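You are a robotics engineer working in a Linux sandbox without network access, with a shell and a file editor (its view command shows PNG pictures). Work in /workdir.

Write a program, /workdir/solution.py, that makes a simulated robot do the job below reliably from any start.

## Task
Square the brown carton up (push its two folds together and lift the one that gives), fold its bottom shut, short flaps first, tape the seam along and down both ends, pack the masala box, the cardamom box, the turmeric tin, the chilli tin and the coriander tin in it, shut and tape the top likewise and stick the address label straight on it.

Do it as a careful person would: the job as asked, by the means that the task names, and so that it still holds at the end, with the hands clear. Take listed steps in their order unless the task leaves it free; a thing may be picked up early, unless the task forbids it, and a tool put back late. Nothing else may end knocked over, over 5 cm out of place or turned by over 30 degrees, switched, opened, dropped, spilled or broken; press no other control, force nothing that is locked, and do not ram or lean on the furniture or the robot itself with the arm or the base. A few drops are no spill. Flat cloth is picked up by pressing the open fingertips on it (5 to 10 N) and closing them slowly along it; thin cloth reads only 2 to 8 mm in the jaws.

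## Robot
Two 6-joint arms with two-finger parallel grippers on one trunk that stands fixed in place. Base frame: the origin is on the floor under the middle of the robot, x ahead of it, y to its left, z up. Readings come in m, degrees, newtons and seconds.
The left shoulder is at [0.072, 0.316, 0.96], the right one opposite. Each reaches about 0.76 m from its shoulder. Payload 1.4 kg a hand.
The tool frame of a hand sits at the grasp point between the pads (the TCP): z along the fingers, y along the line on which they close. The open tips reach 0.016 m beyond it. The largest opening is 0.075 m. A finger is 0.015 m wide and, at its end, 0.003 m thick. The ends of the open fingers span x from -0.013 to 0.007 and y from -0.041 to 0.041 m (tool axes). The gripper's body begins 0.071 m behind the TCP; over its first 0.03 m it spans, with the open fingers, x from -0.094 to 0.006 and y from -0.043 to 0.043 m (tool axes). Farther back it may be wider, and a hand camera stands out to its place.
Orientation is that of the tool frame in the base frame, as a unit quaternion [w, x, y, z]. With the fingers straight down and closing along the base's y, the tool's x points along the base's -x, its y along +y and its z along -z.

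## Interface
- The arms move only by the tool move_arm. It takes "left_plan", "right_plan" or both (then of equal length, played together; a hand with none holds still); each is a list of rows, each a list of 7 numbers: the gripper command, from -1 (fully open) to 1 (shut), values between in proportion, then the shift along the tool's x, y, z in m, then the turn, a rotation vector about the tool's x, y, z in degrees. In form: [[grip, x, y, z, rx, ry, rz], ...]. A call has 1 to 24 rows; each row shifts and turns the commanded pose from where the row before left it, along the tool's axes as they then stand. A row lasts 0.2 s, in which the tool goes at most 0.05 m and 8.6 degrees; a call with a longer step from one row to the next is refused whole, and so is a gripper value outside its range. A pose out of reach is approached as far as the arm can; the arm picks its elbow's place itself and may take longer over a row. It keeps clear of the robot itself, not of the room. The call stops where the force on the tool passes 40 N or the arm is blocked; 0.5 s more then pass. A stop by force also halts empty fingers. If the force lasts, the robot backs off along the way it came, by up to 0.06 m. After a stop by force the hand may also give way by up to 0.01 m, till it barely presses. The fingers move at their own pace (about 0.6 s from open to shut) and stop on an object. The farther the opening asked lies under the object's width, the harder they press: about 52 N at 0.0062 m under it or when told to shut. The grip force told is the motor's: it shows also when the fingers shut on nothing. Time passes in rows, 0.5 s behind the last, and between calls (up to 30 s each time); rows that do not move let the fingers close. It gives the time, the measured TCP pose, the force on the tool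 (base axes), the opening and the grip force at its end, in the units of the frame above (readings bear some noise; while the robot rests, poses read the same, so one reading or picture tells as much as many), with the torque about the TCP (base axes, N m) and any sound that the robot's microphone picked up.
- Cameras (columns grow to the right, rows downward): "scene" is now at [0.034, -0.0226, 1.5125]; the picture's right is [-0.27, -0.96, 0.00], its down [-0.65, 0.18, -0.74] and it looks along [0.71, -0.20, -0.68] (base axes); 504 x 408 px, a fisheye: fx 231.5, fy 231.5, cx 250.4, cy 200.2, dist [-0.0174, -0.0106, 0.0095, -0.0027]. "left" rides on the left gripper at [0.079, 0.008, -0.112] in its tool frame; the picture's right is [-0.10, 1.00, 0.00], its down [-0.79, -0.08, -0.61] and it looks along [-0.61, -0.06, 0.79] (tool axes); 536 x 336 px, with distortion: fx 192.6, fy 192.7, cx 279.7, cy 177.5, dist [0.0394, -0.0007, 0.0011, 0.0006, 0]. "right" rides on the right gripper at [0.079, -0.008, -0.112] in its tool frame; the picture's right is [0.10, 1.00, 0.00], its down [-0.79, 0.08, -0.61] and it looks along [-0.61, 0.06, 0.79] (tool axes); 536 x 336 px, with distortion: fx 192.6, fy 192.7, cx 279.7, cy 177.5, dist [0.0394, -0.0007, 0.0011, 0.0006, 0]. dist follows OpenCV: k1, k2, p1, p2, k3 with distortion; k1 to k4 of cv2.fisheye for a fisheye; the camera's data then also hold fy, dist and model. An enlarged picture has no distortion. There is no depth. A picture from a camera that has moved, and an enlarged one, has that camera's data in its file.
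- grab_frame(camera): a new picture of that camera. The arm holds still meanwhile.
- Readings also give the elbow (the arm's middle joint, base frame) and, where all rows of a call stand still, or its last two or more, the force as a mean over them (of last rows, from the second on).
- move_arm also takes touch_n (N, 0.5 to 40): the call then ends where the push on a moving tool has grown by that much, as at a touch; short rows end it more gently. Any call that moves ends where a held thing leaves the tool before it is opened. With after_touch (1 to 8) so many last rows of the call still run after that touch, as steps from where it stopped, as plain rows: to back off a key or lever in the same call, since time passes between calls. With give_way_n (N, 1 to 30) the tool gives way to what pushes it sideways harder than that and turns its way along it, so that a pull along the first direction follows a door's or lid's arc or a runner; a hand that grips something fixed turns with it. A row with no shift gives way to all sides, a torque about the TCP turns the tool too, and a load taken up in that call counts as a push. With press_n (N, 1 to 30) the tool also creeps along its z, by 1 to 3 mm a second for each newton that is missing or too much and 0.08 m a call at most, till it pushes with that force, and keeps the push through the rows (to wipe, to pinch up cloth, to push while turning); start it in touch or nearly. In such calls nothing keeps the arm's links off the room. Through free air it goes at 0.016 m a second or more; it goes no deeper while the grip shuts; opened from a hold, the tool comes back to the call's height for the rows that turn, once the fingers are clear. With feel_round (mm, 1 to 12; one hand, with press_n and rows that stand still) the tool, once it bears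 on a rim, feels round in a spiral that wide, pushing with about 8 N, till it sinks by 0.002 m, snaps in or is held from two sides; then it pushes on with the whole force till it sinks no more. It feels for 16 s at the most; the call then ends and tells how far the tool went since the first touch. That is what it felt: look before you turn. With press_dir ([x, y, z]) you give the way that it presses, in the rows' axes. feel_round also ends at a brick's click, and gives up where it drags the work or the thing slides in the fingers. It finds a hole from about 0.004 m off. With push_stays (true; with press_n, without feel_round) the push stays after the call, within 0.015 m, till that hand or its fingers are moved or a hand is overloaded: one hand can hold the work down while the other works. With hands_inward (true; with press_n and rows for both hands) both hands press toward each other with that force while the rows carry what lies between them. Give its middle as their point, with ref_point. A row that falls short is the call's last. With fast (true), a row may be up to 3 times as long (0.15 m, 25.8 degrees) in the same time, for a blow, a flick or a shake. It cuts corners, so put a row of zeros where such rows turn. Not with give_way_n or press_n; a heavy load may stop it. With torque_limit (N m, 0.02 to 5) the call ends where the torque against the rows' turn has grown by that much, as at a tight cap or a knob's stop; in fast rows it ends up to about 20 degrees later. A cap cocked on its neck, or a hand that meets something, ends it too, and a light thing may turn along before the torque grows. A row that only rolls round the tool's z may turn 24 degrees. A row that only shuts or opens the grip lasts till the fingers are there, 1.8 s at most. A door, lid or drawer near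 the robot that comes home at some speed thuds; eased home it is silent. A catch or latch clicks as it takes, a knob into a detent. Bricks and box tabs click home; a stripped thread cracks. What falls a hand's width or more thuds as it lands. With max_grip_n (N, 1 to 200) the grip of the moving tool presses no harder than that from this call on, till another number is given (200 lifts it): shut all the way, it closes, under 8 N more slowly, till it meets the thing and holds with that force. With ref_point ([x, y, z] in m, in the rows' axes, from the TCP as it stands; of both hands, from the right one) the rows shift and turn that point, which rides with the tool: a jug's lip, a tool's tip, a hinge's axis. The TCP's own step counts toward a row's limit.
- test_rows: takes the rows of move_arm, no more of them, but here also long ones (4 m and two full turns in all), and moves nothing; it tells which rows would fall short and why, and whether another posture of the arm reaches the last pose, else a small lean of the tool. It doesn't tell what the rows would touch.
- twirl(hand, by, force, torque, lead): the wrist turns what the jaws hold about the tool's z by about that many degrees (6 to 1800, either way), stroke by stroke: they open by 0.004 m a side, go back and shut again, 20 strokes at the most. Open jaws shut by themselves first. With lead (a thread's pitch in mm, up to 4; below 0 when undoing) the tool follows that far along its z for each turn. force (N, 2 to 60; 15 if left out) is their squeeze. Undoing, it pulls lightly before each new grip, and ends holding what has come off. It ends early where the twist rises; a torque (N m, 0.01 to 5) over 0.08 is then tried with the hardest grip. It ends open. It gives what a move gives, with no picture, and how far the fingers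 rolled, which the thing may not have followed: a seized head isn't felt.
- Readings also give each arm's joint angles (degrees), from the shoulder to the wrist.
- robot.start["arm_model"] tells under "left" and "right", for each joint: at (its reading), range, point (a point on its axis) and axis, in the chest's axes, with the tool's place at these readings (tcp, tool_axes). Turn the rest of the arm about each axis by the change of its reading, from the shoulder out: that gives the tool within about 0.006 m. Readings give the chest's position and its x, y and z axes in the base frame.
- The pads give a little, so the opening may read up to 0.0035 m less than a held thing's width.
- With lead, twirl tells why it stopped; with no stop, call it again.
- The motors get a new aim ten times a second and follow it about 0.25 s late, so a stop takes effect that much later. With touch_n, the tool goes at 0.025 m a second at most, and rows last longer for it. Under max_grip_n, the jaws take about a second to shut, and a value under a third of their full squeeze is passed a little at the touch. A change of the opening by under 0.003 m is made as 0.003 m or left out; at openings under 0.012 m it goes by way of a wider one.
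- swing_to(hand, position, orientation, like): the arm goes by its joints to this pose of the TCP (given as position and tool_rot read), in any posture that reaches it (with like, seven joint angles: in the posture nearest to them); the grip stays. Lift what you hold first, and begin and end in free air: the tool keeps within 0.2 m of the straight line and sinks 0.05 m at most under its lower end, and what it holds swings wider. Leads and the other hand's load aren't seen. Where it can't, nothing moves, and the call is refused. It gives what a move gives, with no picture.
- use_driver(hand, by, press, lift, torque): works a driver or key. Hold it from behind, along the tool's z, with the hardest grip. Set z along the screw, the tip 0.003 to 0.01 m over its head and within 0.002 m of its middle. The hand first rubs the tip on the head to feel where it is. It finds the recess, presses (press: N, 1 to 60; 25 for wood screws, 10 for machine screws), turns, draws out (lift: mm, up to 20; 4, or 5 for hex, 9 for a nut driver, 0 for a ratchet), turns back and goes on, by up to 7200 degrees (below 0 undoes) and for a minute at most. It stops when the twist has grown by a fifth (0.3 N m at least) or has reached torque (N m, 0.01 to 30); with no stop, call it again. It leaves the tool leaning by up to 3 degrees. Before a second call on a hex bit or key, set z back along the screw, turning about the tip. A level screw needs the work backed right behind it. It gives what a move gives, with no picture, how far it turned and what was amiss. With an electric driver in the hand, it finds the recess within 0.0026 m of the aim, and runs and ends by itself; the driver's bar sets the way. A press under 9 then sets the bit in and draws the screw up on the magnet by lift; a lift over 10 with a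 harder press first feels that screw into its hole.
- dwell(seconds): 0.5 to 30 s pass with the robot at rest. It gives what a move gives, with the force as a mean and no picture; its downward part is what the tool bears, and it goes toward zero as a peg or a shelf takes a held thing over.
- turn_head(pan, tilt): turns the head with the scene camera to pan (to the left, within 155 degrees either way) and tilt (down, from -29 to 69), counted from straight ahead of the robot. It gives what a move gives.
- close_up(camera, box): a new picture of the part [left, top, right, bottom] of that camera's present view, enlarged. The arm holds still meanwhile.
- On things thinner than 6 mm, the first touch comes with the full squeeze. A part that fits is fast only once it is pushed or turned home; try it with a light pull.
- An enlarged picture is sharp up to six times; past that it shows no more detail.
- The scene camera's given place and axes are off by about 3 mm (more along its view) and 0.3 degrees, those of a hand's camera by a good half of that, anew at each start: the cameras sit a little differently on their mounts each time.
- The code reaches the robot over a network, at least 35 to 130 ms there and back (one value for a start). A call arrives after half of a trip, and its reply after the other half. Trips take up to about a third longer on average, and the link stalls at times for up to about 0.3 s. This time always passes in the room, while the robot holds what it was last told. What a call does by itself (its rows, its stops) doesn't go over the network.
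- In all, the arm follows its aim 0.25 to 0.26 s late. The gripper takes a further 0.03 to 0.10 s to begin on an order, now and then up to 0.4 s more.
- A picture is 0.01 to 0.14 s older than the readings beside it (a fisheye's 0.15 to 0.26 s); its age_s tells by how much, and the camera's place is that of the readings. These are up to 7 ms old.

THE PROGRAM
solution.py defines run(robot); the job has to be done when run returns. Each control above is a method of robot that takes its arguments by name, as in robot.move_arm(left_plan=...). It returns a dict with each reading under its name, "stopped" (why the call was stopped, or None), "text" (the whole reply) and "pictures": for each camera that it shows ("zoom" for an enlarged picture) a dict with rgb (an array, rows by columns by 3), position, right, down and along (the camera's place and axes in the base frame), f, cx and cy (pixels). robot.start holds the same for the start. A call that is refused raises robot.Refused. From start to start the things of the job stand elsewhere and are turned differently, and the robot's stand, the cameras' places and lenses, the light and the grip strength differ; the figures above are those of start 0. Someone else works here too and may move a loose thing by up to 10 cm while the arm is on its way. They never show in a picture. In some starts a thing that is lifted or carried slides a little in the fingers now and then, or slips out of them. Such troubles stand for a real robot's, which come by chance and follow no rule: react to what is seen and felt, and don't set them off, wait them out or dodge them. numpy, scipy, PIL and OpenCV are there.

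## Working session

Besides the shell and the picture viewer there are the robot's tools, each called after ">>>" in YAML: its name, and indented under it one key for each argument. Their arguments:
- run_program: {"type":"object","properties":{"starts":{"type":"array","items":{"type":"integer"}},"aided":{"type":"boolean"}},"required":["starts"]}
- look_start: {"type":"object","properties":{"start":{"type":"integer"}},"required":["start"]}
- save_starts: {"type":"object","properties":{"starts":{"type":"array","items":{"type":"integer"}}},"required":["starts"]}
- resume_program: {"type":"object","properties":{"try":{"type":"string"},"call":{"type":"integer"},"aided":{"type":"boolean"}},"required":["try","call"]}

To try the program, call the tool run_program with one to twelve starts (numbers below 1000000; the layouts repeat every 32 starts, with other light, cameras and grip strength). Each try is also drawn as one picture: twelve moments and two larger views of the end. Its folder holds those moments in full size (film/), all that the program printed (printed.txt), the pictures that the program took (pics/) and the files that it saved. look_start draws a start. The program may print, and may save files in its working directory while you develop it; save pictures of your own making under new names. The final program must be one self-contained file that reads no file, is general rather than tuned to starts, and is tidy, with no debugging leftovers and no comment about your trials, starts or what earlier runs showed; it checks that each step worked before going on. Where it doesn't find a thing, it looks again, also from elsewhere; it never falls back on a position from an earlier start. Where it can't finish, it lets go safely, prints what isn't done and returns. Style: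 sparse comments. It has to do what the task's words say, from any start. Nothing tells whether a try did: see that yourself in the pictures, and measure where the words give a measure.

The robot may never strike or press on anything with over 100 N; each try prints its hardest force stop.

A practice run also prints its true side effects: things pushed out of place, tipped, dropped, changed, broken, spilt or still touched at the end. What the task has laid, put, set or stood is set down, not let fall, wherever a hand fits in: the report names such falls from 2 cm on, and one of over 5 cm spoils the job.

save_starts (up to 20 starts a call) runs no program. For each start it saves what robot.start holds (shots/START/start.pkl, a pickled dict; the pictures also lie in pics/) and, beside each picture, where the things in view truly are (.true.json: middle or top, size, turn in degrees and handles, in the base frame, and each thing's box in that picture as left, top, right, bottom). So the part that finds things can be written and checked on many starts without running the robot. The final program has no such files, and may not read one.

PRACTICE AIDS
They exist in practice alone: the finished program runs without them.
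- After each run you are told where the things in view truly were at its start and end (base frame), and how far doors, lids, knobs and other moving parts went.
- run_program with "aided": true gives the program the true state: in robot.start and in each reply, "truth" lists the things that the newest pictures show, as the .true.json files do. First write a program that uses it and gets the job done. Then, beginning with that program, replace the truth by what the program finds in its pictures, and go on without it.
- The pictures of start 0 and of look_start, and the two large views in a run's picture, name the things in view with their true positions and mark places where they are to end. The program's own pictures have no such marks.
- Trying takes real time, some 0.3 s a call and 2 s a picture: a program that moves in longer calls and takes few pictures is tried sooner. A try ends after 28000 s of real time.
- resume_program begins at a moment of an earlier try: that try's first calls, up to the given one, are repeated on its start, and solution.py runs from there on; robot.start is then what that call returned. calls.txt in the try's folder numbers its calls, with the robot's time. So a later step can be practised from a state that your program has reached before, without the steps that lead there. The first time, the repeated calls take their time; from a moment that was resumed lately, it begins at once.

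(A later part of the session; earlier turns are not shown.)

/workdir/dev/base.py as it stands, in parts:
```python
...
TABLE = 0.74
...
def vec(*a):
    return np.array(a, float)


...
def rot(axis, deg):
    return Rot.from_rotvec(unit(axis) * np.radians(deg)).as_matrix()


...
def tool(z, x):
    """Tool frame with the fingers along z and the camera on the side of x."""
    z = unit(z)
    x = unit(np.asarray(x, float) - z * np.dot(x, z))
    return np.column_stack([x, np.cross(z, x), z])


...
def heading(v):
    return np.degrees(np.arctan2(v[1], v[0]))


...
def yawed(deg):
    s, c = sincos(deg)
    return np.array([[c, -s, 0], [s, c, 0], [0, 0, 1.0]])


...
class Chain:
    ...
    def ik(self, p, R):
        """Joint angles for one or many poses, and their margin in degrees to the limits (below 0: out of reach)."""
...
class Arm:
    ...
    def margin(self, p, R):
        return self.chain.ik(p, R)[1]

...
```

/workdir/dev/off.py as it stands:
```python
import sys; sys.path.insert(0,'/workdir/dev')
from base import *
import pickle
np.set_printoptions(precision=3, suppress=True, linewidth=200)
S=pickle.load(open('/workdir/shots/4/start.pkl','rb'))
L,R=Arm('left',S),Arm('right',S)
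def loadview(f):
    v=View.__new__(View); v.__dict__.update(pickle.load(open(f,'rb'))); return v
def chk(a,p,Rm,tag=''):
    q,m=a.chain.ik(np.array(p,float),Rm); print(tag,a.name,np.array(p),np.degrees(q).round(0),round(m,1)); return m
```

>>> run_program:
  starts: [32,53,41]
  aided: true

```text
start 32: the program ran to its end; ended at 155 s after 65 calls; force stops 0; side effects: none; picture: runs/066_start32/film.png
truly, at the start (base frame, m): masala box middle [0.46, 0.426, 0.758], turned 59.0 degrees; brown carton inside top [0.485, 0.128, 0.818], turned -104.0 degrees; cardamom box middle [0.586, 0.473, 0.758], turned -104.0 degrees; turmeric tin middle [0.677, 0.32, 0.76], turned 44.0 degrees; chilli tin middle [0.341, 0.356, 0.76], turned -115.0 degrees; coriander tin middle [0.684, 0.105, 0.76], turned -145.0 degrees; address label middle [0.406, -0.443, 0.815], turned -112.0 degrees; label feeder middle [0.43, -0.453, 0.777], turned -112.0 degrees; red tape gun middle [0.538, -0.281, 0.769], turned 2.0 degrees; brown carton right bottom flap middle [0.401, -0.042, 0.744], turned to -0.0 degrees (shut 90.0, open 0.0); brown carton right wall middle [0.484, -0.062, 0.744], turned to 2.0 degrees (shut 90.0, open 0.0); brown carton back bottom flap middle [0.406, -0.007, 0.751], turned to 0.0 degrees (shut 90.0, open 0.0)
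truly, at the end (base frame, m): masala box middle [0.46, 0.426, 0.758], turned 59.0 degrees; cardamom box middle [0.586, 0.473, 0.758], turned -104.0 degrees; turmeric tin middle [0.677, 0.32, 0.76], turned 44.0 degrees; chilli tin middle [0.341, 0.356, 0.76], turned -115.0 degrees; coriander tin middle [0.376, 0.459, 0.76], turned -98.0 degrees; address label middle [0.406, -0.443, 0.815], turned -112.0 degrees
truly, parts that move: brown carton right bottom flap turns from 90 (shut) to 0 (open) degrees: -0 at the start, -0 to -0 on the way, -0 at the end; brown carton right wall turns from 90 (shut) to 0 (open) degrees: 2 at the start, 2 to 135 on the way, 82.1 at the end; brown carton back bottom flap turns from 90 (shut) to 0 (open) degrees: 0 at the start, 0 to 0 on the way, 0 at the end; brown carton left bottom flap turns from 90 (shut) to 0 (open) degrees: 0 at the start, 0 to 0.1 on the way, 0.1 at the end; brown carton left wall turns from 90 (shut) to 0 (open) degrees: 2 at the start, 2 to 105.3 on the way, 104.3 at the end; brown carton front bottom flap turns from 90 (shut) to 0 (open) degrees: 0 at the start, 0 to 0.1 on the way, 0.1 at the end; brown carton left top flap turns from 90 (shut) to 0 (open) degrees: 0 at the start, 0 to 0 on the way, 0 at the end; brown carton front top flap turns from 90 (shut) to 0 (open) degrees: 0 at the start, 0 to 0 on the way, 0 at the end
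table 0.329 [-0.692  0.696] [ 0.766 -0.204  0.236] [-0.7 -1.1 -0.1 -3.7 -2.3  3.4]
seen red tape gun [ 0.536 -0.278  2.25 ]
seen address label [  0.405  -0.443 -21.3  ] err [-1.  0.] 0.7 
seen flat [  0.51    0.044 -13.219]
== survey @8 t=12 cpu=2
hover coriander tin 48 -11 36 0
   grip l t24 [0.684 0.093 0.772] e [ 2 -3  4] F [-3  2  7] gap 53.3
   put l t35 [0.376 0.467 0.769] e [2 2 2] F [ 0 -1  2] gap 52.1
seen flat [  0.51    0.044 -13.281]
   drawn l t56 [0.365 0.094 0.767] e [7 2 4] F [ 6  0 12] gap 0.0
   drawn r t56 [ 0.378 -0.104  0.769] e [-3  8  2] F [-5  0  4] gap 0.0
seen flat [ 0.407  0.005 -3.781] err [-1. -1.] 1.2 None
deep dict_values([np.float64(-0.00493465020183026), np.float64(0.002100288286012164)])
   touch l t93 [0.418 0.204 0.757] e [0 3 5] F [ 4 10  8] gap 0.0
   touch r t93 [ 0.392 -0.18   0.755] e [-13 -26   1] F [-4 -9  9] gap 0.0
   squeezed l t98 [0.415 0.2   0.758] e [  6  24 -19] F [ 3 22  7] gap 0.0
   squeezed r t98 [ 0.402 -0.169  0.778] e [-14 -61 -29] F [  3 -19   0] gap 0.0
   truth: bbf=-0 brown carton [0.415, 0.083, 0.742] -92.0 tilt 0 btf=0 bw=171 lbf=0 ltf=0 lw=9 rbf=0 rw=9
   truth: bbf=0 brown carton [0.413, 0.083, 0.742] -93.0 tilt 0 btf=0 bw=134 lbf=0 ltf=0 lw=46 rbf=-0 rw=46
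seen tube [ 0.406  0.01  -3.081 33.088] err [-3.  2.] -0.1 None
   hooked l t134 [0.416 0.214 0.755] e [ 0  0 10] F [ 1  8 12] gap 0.0
   hooked r t134 [0.408 0.029 0.906] e [1 5 4] F [-5 -5  3] gap 42.5
   truth: bbf=0 brown carton [0.413, 0.09, 0.743] -91.0 tilt 1 bw=75 lbf=0 ltf=0 lw=105 rbf=-0 rtf=-0 rw=105
   over r t143 [0.413 0.13  0.858] e [ 2  7 22] F [-2 -9 28] gap 41.8
   truth: bbf=0 brown carton [0.422, 0.131, 0.742] -95.0 tilt 0 btf=0 bw=45 fbf=0 ftf=0 rbf=-0 rtf=-0 rw=135
seen tube [ 0.41   0.019 -3.606 87.5  ]
== square @65 t=155 cpu=5

start 53: the program ran to its end; ended at 237 s after 108 calls; force stops 4, the hardest at 53 N; side effects: none; picture: runs/066_start53/film.png
truly, at the start (base frame, m): brown carton middle [0.375, 0.081, 0.742], turned -13.0 degrees; masala box middle [0.499, 0.587, 0.758], turned 155.0 degrees; brown carton inside top [0.365, 0.037, 0.818], turned -13.0 degrees; cardamom box middle [0.339, 0.391, 0.758], turned 91.0 degrees; turmeric tin middle [0.5, 0.338, 0.76], turned -35.0 degrees; chilli tin middle [0.597, 0.399, 0.76], turned -106.0 degrees; coriander tin middle [0.247, 0.606, 0.76], turned -8.0 degrees; address label middle [0.324, -0.373, 0.815], turned -89.0 degrees; label feeder middle [0.35, -0.372, 0.777], turned -89.0 degrees; red tape gun middle [0.388, -0.181, 0.769], turned 2.0 degrees; brown carton left top flap middle [0.36, 0.172, 0.748], turned to 0.0 degrees (shut 90.0, open 0.0); brown carton front top flap middle [0.395, 0.167, 0.742], turned to 0.0 degrees (shut 90.0, open 0.0); brown carton left wall middle [0.34, 0.089, 0.748], turned to 2.0 degrees (shut 90.0, open 0.0); brown carton front bottom flap middle [0.355, -0.006, 0.742], turned to 0.0 degrees (shut 90.0, open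 0.0); brown carton left bottom flap middle [0.321, 0.006, 0.748], turned to 0.0 degrees (shut 90.0, open 0.0); brown carton back bottom flap middle [0.501, -0.039, 0.751], turned to 0.0 degrees (shut 90.0, open 0.0)
truly, at the end (base frame, m): brown carton middle [0.406, 0.171, 0.742], turned -92.0 degrees; masala box middle [0.499, 0.587, 0.758], turned 155.0 degrees; brown carton inside top [0.362, 0.173, 0.818], turned -92.0 degrees; cardamom box middle [0.297, 0.429, 0.758], turned 32.0 degrees; turmeric tin middle [0.468, 0.465, 0.76], turned -18.0 degrees; chilli tin middle [0.597, 0.399, 0.76], turned -106.0 degrees; coriander tin middle [0.247, 0.606, 0.76], turned -8.0 degrees; address label middle [0.324, -0.373, 0.815], turned -89.0 degrees; label feeder middle [0.35, -0.372, 0.777], turned -89.0 degrees
truly, parts that move: brown carton left top flap turns from 90 (shut) to 0 (open) degrees: 0 at the start, 0 to 0.4 on the way, 0.3 at the end; brown carton front top flap turns from 90 (shut) to 0 (open) degrees: 0 at the start, 0 to 0 on the way, 0 at the end; brown carton left wall turns from 90 (shut) to 0 (open) degrees: 2 at the start, 2 to 2 on the way, 2 at the end; brown carton front bottom flap turns from 90 (shut) to 0 (open) degrees: 0 at the start, 0 to 0 on the way, 0 at the end; brown carton left bottom flap turns from 90 (shut) to 0 (open) degrees: 0 at the start, 0 to 0 on the way, 0 at the end; brown carton back bottom flap turns from 90 (shut) to 0 (open) degrees: 0 at the start, 0 to 0.6 on the way, 0.5 at the end; brown carton right bottom flap turns from 90 (shut) to 0 (open) degrees: -0 at the start, -0.1 to -0 on the way, -0.1 at the end; brown carton back top flap turns from 90 (shut) to 0 (open) degrees: 0 at the start, 0 to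 0 on the way, 0 at the end
4   1   6] F [-7  1 10] gap 0.0
   drawn r t69 [0.325 0.024 0.771] e [ 7 -2  5] F [6 2 8] gap 0.0
seen flat [ 0.396  0.107 37.719] err [1. 0.] 0.7 None
   drawn l t106 [0.412 0.192 0.765] e [-11  -6   6] F [-4 -1 14] gap 0.0
   drawn r t106 [0.334 0.013 0.77 ] e [14 -9  3] F [ 8 -1 14] gap 0.0
seen flat [ 0.405  0.089 -2.016] err [ 2. -0.] 1.0 None
   TIGHT route right [ 0.032 -0.008 -0.008] lift_fold
   [t=133.7] STOP stopped in row 2 (right hand): the force on the tool passed its limit at 44 N (the readings are from after the stop); the commanded pose is now the measured one
UPSET lift_fold stopped in row 2 (right hand): the force on the tool passed its limit at 44 N (the readings are from after the stop); the commanded pose is now the measured one
seen tube [ 0.405  0.091 -2.741  2.675] err [2. 2.] 0.3 None
seen flat [ 0.405  0.089 -2.078] err [1. 0.] 0.9 None
   TIGHT route right [ 0.032 -0.016 -0.016] lift_fold
   [t=163.8] STOP stopped in row 15 (right hand): the force on the tool passed its limit at 48 N (the readings are from after the stop); the commanded pose is now the measured one
UPSET lift_fold stopped in row 15 (right hand): the force on the tool passed its limit at 48 N (the readings are from after the stop); the commanded pose is now the measured one
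seen tube [ 0.405  0.096 -2.728  1.438] err [1. 1.] 0.3 None
seen flat [ 0.403  0.094 -1.969] err [0. 0.] 1.0 None
   TIGHT route right [ 0.032 -0.012 -0.011] lift_fold
   [t=193.2] STOP stopped in row 2 (right hand): the force on the tool passed its limit at 53 N (the readings are from after the stop); the commanded pose is now the measured one
UPSET lift_fold stopped in row 2 (right hand): the force on the tool passed its limit at 53 N (the readings are from after the stop); the commanded pose is now the measured one
seen tube [ 0.403  0.098 -2.669  2.6  ] err [0. 2.] -0.7 None
seen flat [ 0.403  0.096 -1.828] err [-0.  0.] 0.2 None
   TIGHT route right [ 0.032 -0.011 -0.011] lift_fold
   [t=222.7] STOP stopped in row 2 (right hand): the force on the tool passed its limit at 46 N (the readings are from after the stop); the commanded pose is now the measured one
UPSET lift_fold stopped in row 2 (right hand): the force on the tool passed its limit at 46 N (the readings are from after the stop); the commanded pose is now the measured one
seen tube [ 0.404  0.097 -2.378  2.412] err [0. 1.] -0.4 None
FAILED square the carton does not open
   truth: brown carton [0.406, 0.171, 0.742] -92.0 tilt 0

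start 41: the program ran to its end; ended at 182 s after 89 calls; force stops 0; side effects: none; picture: runs/066_start41/film.png
truly, at the start (base frame, m): brown carton middle [0.349, 0.067, 0.742], turned -60.0 degrees; masala box middle [0.557, 0.134, 0.758], turned -92.0 degrees; brown carton inside top [0.31, 0.045, 0.818], turned -60.0 degrees; cardamom box middle [0.511, 0.26, 0.758], turned 78.0 degrees; turmeric tin middle [0.226, 0.338, 0.76], turned 32.0 degrees; chilli tin middle [0.391, 0.3, 0.76], turned 45.0 degrees; coriander tin middle [0.252, 0.466, 0.76], turned -110.0 degrees; address label middle [0.325, -0.476, 0.815], turned -81.0 degrees; brown carton front bottom flap middle [0.272, 0.023, 0.742], turned to 0.0 degrees (shut 90.0, open 0.0); brown carton left bottom flap middle [0.258, 0.056, 0.748], turned to 0.0 degrees (shut 90.0, open 0.0); brown carton back bottom flap middle [0.345, -0.107, 0.751], turned to 0.0 degrees (shut 90.0, open 0.0); brown carton left wall middle [0.332, 0.098, 0.748], turned to 2.0 degrees (shut 90.0, open 0.0); brown carton back wall middle [0.423, -0.063, 0.751], turned to 178.0 degrees (shut 90.0, open 0.0); brown carton left top flap middle [0.405, 0.14, 0.748], turned to 0.0 degrees (shut 90.0, open 0.0); brown carton front top flap middle [0.426, 0.111, 0.742], turned to 0.0 degrees (shut 90.0, open 0.0); brown carton back top flap middle [0.5, -0.019, 0.751], turned to 0.0 degrees (shut 90.0, open 0.0)
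truly, at the end (base frame, m): brown carton middle [0.431, 0.229, 0.742], turned -99.0 degrees; masala box middle [0.476, 0.473, 0.758], turned -157.0 degrees; brown carton inside top [0.387, 0.236, 0.818], turned -99.0 degrees; cardamom box middle [0.518, 0.371, 0.758], turned 10.0 degrees; turmeric tin middle [0.226, 0.338, 0.76], turned 32.0 degrees; chilli tin middle [0.386, 0.372, 0.76], turned 57.0 degrees; coriander tin middle [0.252, 0.466, 0.76], turned -110.0 degrees; address label middle [0.325, -0.476, 0.815], turned -81.0 degrees; label feeder middle [0.351, -0.472, 0.777], turned -81.0 degrees
truly, parts that move: brown carton front bottom flap turns from 90 (shut) to 0 (open) degrees: 0 at the start, 0 to 0.2 on the way, 0.2 at the end; brown carton left bottom flap turns from 90 (shut) to 0 (open) degrees: 0 at the start, 0 to 0 on the way, 0 at the end; brown carton back bottom flap turns from 90 (shut) to 0 (open) degrees: 0 at the start, 0 to 0.4 on the way, 0.4 at the end; brown carton left wall turns from 90 (shut) to 0 (open) degrees: 2 at the start, 2 to 105.8 on the way, 24.9 at the end; brown carton back wall turns from 90 (shut) to 0 (open) degrees: 178 at the start, 74.2 to 178 on the way, 155 at the end; brown carton left top flap turns from 90 (shut) to 0 (open) degrees: 0 at the start, 0 to 0 on the way, 0 at the end; brown carton front top flap turns from 90 (shut) to 0 (open) degrees: 0 at the start, 0 to 0 on the way, 0 at the end; brown carton back top flap turns from 90 (shut) to 0 (open) degrees: 0 at the start, 0 to 0 on the way, 0 at the end
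table 0.193 [-0.7  0.7] [ 0.64  -0.284  0.16 ] [-0.5  1.1 -1.8 -1.9 -4.8  2. ]
seen masala box [ 0.561  0.137 88.   ] err [4. 3.] 0.0 
seen cardamom box [ 0.515  0.263 74.438] err [4. 3.] -3.6 
seen coriander tin [0.252 0.47  0.   ] err [0. 4.] -70.0 
seen red tape gun [ 0.387 -0.279  2.425]
seen address label [ 0.325 -0.477  7.5  ] err [ 0. -1.] -1.5 
seen flat [ 0.387  0.002 30.   ] err [ 0. -0.] 0.0 None
== survey @8 t=14 cpu=2
hover chilli tin 0 -1 2 0
   grip l t23 [0.392 0.301 0.77 ] e [ 1 -1  2] F [-1  0  1] gap 52.4
   put l t27 [0.387 0.374 0.769] e [-1 -1  4] F [-1  0  8] gap 52.4
hover cardamom box 0 2 -2 3
   grip l t38 [0.512 0.263 0.768] e [-1 -1  0] F [-3  1  1] gap 47.1
   put l t44 [0.522 0.375 0.768] e [-1  0  4] F [1 0 4] gap 47.1
hover masala box 0 1 -3 0
   grip l t56 [0.559 0.138 0.767] e [-1  0 -1] F [0 0 2] gap 46.9
   put l t65 [0.481 0.481 0.768] e [3 1 4] F [-1  0  0] gap 46.9
seen flat [ 0.386  0.002 30.062] err [-0.  0.] 0.1 2.0
   drawn l t86 [0.413 0.087 0.766] e [  0 -11   8] F [-5 -2 10] gap 0.0
   drawn r t86 [ 0.335 -0.086  0.768] e [12 -4  2] F [ 6 -2 16] gap 0.0
seen flat [ 0.395 -0.01  -5.344] err [1. 0.] 0.7 None
   TIGHT route right [ 0.032 -0.007 -0.007] lift_fold
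deep dict_values([np.float64(0.0004653497981697008), np.float64(0.0019002882860120751)])
   touch l t121 [0.413 0.19  0.751] e [2 4 5] F [ 3 10 10] gap 0.0
   touch r t121 [ 0.377 -0.201  0.755] e [-12 -32   1] F [  2 -10  13] gap 0.0
   squeezed l t125 [0.409 0.188 0.753] e [  7  25 -20] F [-1 19  6] gap 0.0
   squeezed r t125 [ 0.394 -0.185  0.779] e [ -6 -54 -27] F [  3 -18   0] gap 0.0
   truth: bbf=0 brown carton [0.407, 0.071, 0.742] -93.0 tilt 0 btf=-0 bw=169 ftf=0 lbf=0 ltf=0 lw=11
   truth: bbf=0 brown carton [0.406, 0.07, 0.742] -96.0 tilt 0 btf=-0 bw=137 fbf=0 lbf=0 ltf=0 lw=43
seen tube [ 0.399 -0.003 -6.069 30.575] err [1. 2.] -0.1 None
   hooked l t162 [0.417 0.195 0.751] e [-3 -5 11] F [0 4 8] gap 0.0
   hooked r t162 [0.403 0.011 0.903] e [2 0 1] F [-5 -4 -1] gap 42.5
   truth: bbf=0 brown carton [0.407, 0.073, 0.745] -94.0 tilt 0 btf=-0 bw=74 lbf=0 ltf=0 lw=106 rbf=0 rtf=-0
   over r t171 [0.408 0.108 0.837] e [-2  3  1] F [-4 -5  1] gap 42.3
   truth: bbf=0 brown carton [0.431, 0.229, 0.742] -99.0 tilt 0 btf=0 bw=155 fbf=0 ftf=0 lw=25 rbf=0 rtf=-0
seen tube [  0.384   0.026  -8.169 114.95 ] err [ -36. -129.] 0.8 None
== square @89 t=182 cpu=6
```

```bash
cd /workdir/dev; cat > t26.py <<'E'
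from off import *
def way(arm, edge, d, half, c, far, height, skew, p0):
    def hold(d, pitch, sk):
        F = np.column_stack([d, np.cross(Z, d), Z]) @ rot(Y, pitch)
        z = F @ rot(Z, -sk * arm.side) @ X
        return tool(z, arm.side * np.cross(F @ Z, z))
    R0 = hold(d, p0, skew); g = edge + 0.014 * d
    e = c + half * far + (TABLE + height - 0.014) * Z
    a0, a1 = heading(d), heading(far)
    top = max(g[2] + 0.09, e[2] + 0.07)
    W = [(g - 0.05 * R0[:, 2] + 0.012 * Z, R0), (g, R0)]
    W += [(g + (e - g) * s * vec(1, 1, 0) + (z - g[2]) * Z, hold(rot(Z, a0 + (a1 - a0) * s) @ X, p, skew)) for s, z, p in
           ((0.05, g[2] + 0.05, 30), (0.25, top, 45), (0.6, top, 65), (1, e[2] + 0.045, 88), (1, e[2], 88))]
    W.append((e - 0.06 * W[-1][1][:, 2], W[-1][1]))
    return W
for x, y in ((0.39, 0.0), (0.41, 0.0), (0.39, 0.07), (0.39, 0.13), (0.42, 0.13)):
  for skew in (35, 45):
    W = way(L, vec(x - 0.1265, y + 0.075 - 0.02, 0.893), X, 0.075, vec(0.44, 0.02, 0), yawed(65) @ X, 0.253, skew, 22)
    print(x, y, skew, [int(L.margin(*w)) for w in W], np.degrees(L.chain.ik(*W[1])[0]).round(), np.degrees(L.chain.ik(*W[-2])[0]).round())
E
python3 t26.py; cat old/e12.py | head -20; cat old/t5.py
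```

```text
0.39 0.0 35 [0, 5, 16, 46, 33, 23, 29, 28] [ 70.   8. 169. -66. 121. -66.] [28. 20. 86. 40. 94.  2.]
0.39 0.0 45 [-7, 0, 10, 45, 39, 31, 36, 37] [ 63.  11. 175. -80. 106. -70.] [ 29.  12. 100.  23.  94.   1.]
0.41 0.0 35 [1, 7, 18, 46, 32, 23, 29, 28] [ 65.  10. 168. -67. 116. -68.] [28. 20. 86. 40. 94.  2.]
0.41 0.0 45 [-5, 2, 12, 46, 39, 31, 36, 37] [ 58.  13. 172. -79. 100. -71.] [ 29.  12. 100.  23.  94.   1.]
0.39 0.07 35 [-8, -8, 6, 47, 35, 23, 29, 28] [ 60.  -2. 183. -72. 111. -70.] [28. 20. 86. 40. 94.  2.]
0.39 0.07 45 [-11, -12, 2, 40, 41, 31, 36, 37] [ 48.  11. 188. -93.  91. -74.] [ 29.  12. 100.  23.  94.   1.]
0.39 0.13 35 [-33, -16, 2, 43, 37, 23, 29, 28] [ 39. -51. 191. -33.  92. -76.] [28. 20. 86. 40. 94.  2.]
0.39 0.13 45 [-24, -18, 0, 37, 42, 31, 36, 37] [ 20. -38. 193. -48.  64. -82.] [ 29.  12. 100.  23.  94.   1.]
0.42 0.13 35 [-12, -13, 4, 45, 36, 23, 29, 28] [ 30.  -8. 188. -72.  83. -79.] [28. 20. 86. 40. 94.  2.]
0.42 0.13 45 [-9, -13, 2, 39, 41, 31, 36, 37] [ 15.   3. 189. -84.  59. -84.] [ 29.  12. 100.  23.  94.   1.]
def run(robot):
    b = Body(robot); L, R = b.L, b.R
    b.go(R, R.p + vec(-0.025, -0.012, -0.004), rot(X, 18) @ rot(Y, -3) @ R.R, step=0.008)
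    peek(b, (0.42, 0.03, 0.9))
    def hinge(name):
        t = thing(b, 'brown carton %s bottom flap' % name); print(t); return np.array(t['pivot'])
    hn, hf = hinge('right'), hinge('left')
    def tip(h, u, a, Rt, r=0.056):
        a = np.radians(a)
        return h + r * (np.sin(a) * u + np.cos(a) * Z) + 0.008 * (np.sin(a) * Z - np.cos(a) * u) - 0.014 * Rt[:, 2] + 0.015 * Y
    Rt = rot(X, -8) @ rot(Y, -8) @ down()
    b.move({L: [(tip(hn, X, -30, Rt) + 0.05 * Z, Rt, 1), (tip(hn, X, -30, Rt),)]}, step=0.02)
    for top in (95, 150):
        b.move({L: [(tip(hn, X, a, Rt),) for a in range(0, top + 1, 15 if top == 150 else 19)]}, step=0.015, rest=2); st(b, top); peek(b, (0.42, 0.03, 0.9))
        b.move({L: [(tip(hn, X, a, Rt),) for a in range(top, -31, -30)]}, step=0.015); peek(b, (0.42, 0.03, 0.9))
    Rt = rot(X, -15) @ rot(Y, -30) @ down()
    b.move({L: [(L.cp + 0.06 * Z,), (tip(hf, -X, -15, Rt) + 0.05 * Z, Rt), (tip(hf, -X, -15, Rt),)]}, step=0.02)
    b.move({L: [(tip(hf, -X, a, Rt),) for a in range(0, 151, 15)]}, step=0.015, rest=2); st(b, 'far'); peek(b, (0.42, 0.03, 0.9))
    b.move({L: [(tip(hf, -X, 100, Rt),), (tip(hf, -X, 70, Rt) + 0.1 * Z,), (vec(0.35, 0.25, 1.05),)]}, step=0.015); peek(b, (0.42, 0.03, 0.9))
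from off import *
# flap frame: e = along flap toward hinge, n = outward normal
for arm,s in ((R,30),(L,-30)):
  for sx in (1,-1):
    print(arm.name,sx)
    for dip in (15,30):
        z=rot(Y,dip)@rot(Z,s)@X; n=rot(Y,dip)@Z
        R0=tool(z,sx*np.cross(n,z))
        chk(arm,(0.30,0.03,0.91),R0,'grip%d'%dip)
    # final: box long axis along X
    for yaw in (90,-90):
        F=rot(Z,yaw)@rot(Y,100)
        R1=tool(F@rot(Z,s)@X,sx*np.cross(F@Z,F@rot(Z,s)@X))
        chk(arm,np.array((0.42,0.03,0.975))+0.075*rot(Z,yaw)@X,R1,'end%d'%yaw)
```

```bash
cd /workdir/dev; cat > t26.py <<'E'
from off import *
import itertools
def way(edge, d0, off, half, c, a1, height, skew, p0, sign):
    def hold(a, pitch):
        F = yawed(a) @ rot(Y, pitch)
        z = F @ yawed(skew) @ X
        return tool(z, sign * np.cross(F @ Z, z))
    R0 = hold(d0, p0); g = edge + yawed(d0) @ vec(0.014, off, 0)
    e = c + yawed(a1) @ vec(half, off, TABLE + height - 0.014)
    top = max(g[2] + 0.09, e[2] + 0.07)
    W = [(g - 0.045 * R0[:, 2] + 0.012 * Z, R0), (g, R0)]
    W += [(g + (e - g) * s * vec(1, 1, 0) + (z - g[2]) * Z, hold(d0 + (a1 - d0) * s, p)) for s, z, p in
           ((0.05, g[2] + 0.05, 30), (0.25, top, 45), (0.6, top, 65), (1, e[2] + 0.045, 88), (1, e[2], 88))]
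    W.append((e - 0.05 * W[-1][1][:, 2], W[-1][1]))
    return W
for x, y in ((0.39, 0.0), (0.39, 0.07), (0.39, 0.13), (0.42, 0.13)):
    res = []
    for arm, a1, skew, sign, off, p0 in itertools.product((L, R), (65, -115), (-35, -20, 0, 20, 35), (1, -1), (-0.06, -0.03, 0, 0.03), (22,)):
        W = way(vec(x - 0.1265, y + 0.075 - 0.015, 0.893), 0, off, 0.075, vec(0.44, 0.02, 0), a1, 0.253, skew, p0, sign)
        m = [int(arm.margin(*w)) for w in W]; res.append((min(m), arm.name, a1, skew, sign, off, m))
    print(x, y)
    for n in ('left', 'right'):
        for r in sorted([r for r in res if r[1] == n], reverse=True)[:3]: print('  ', r)
E
python3 t26.py
```

```text
0.39 0.0
   (10, 'left', 65, -35, 1, -0.06, [12, 17, 27, 42, 27, 10, 17, 18])
   (9, 'left', 65, -20, 1, 0.03, [9, 9, 22, 42, 24, 14, 21, 15])
   (6, 'left', 65, -35, 1, -0.03, [6, 11, 21, 44, 30, 17, 24, 23])
   (9, 'right', -115, 35, -1, 0.03, [32, 39, 47, 31, 15, 9, 20, 9])
   (7, 'right', -115, 35, -1, 0, [25, 31, 40, 34, 15, 8, 20, 7])
   (5, 'right', -115, 35, -1, -0.03, [19, 24, 34, 36, 15, 6, 18, 5])
0.39 0.07
   (0, 'left', 65, -20, 1, 0, [1, 0, 15, 44, 25, 5, 14, 10])
   (-1, 'left', 65, -35, 1, -0.06, [-1, 2, 14, 46, 29, 10, 17, 18])
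   (-5, 'left', 65, -20, 1, 0.03, [-2, -5, 11, 46, 26, 14, 21, 15])
   (8, 'right', -115, 35, -1, 0.03, [43, 44, 41, 23, 8, 9, 20, 9])
   (7, 'right', -115, 35, -1, 0, [42, 44, 44, 26, 9, 8, 20, 7])
   (5, 'right', -115, 35, -1, -0.03, [35, 40, 48, 29, 10, 6, 18, 5])
0.39 0.13
   (-6, 'left', 65, -20, 1, -0.03, [-2, -5, 11, 45, 25, -6, 5, -6])
   (-6, 'left', 65, -20, 1, -0.06, [1, 0, 15, 43, 20, -6, -6, -6])
   (-9, 'left', 65, -35, 1, -0.06, [-9, -9, 6, 48, 31, 10, 17, 18])
   (3, 'right', -115, 35, -1, -0.03, [43, 44, 41, 22, 3, 6, 18, 5])
   (2, 'right', -115, 35, -1, -0.06, [42, 44, 44, 25, 4, 4, 15, 2])
   (1, 'right', -115, 35, -1, 0, [42, 40, 36, 18, 1, 8, 20, 7])
0.42 0.13
   (-6, 'left', 65, -20, 1, -0.03, [-3, -3, 13, 44, 23, -6, 5, -6])
   (-6, 'left', 65, -20, 1, -0.06, [0, 2, 17, 42, 19, -6, -6, -6])
   (-8, 'left', 65, -20, 1, 0, [-6, -8, 9, 46, 27, 5, 14, 10])
   (3, 'right', -115, 35, -1, -0.03, [47, 44, 40, 21, 3, 6, 18, 5])
   (2, 'right', -115, 35, -1, -0.06, [43, 43, 44, 25, 5, 4, 15, 2])
   (0, 'right', -115, 35, -1, 0, [43, 39, 36, 17, 0, 8, 20, 7])
```

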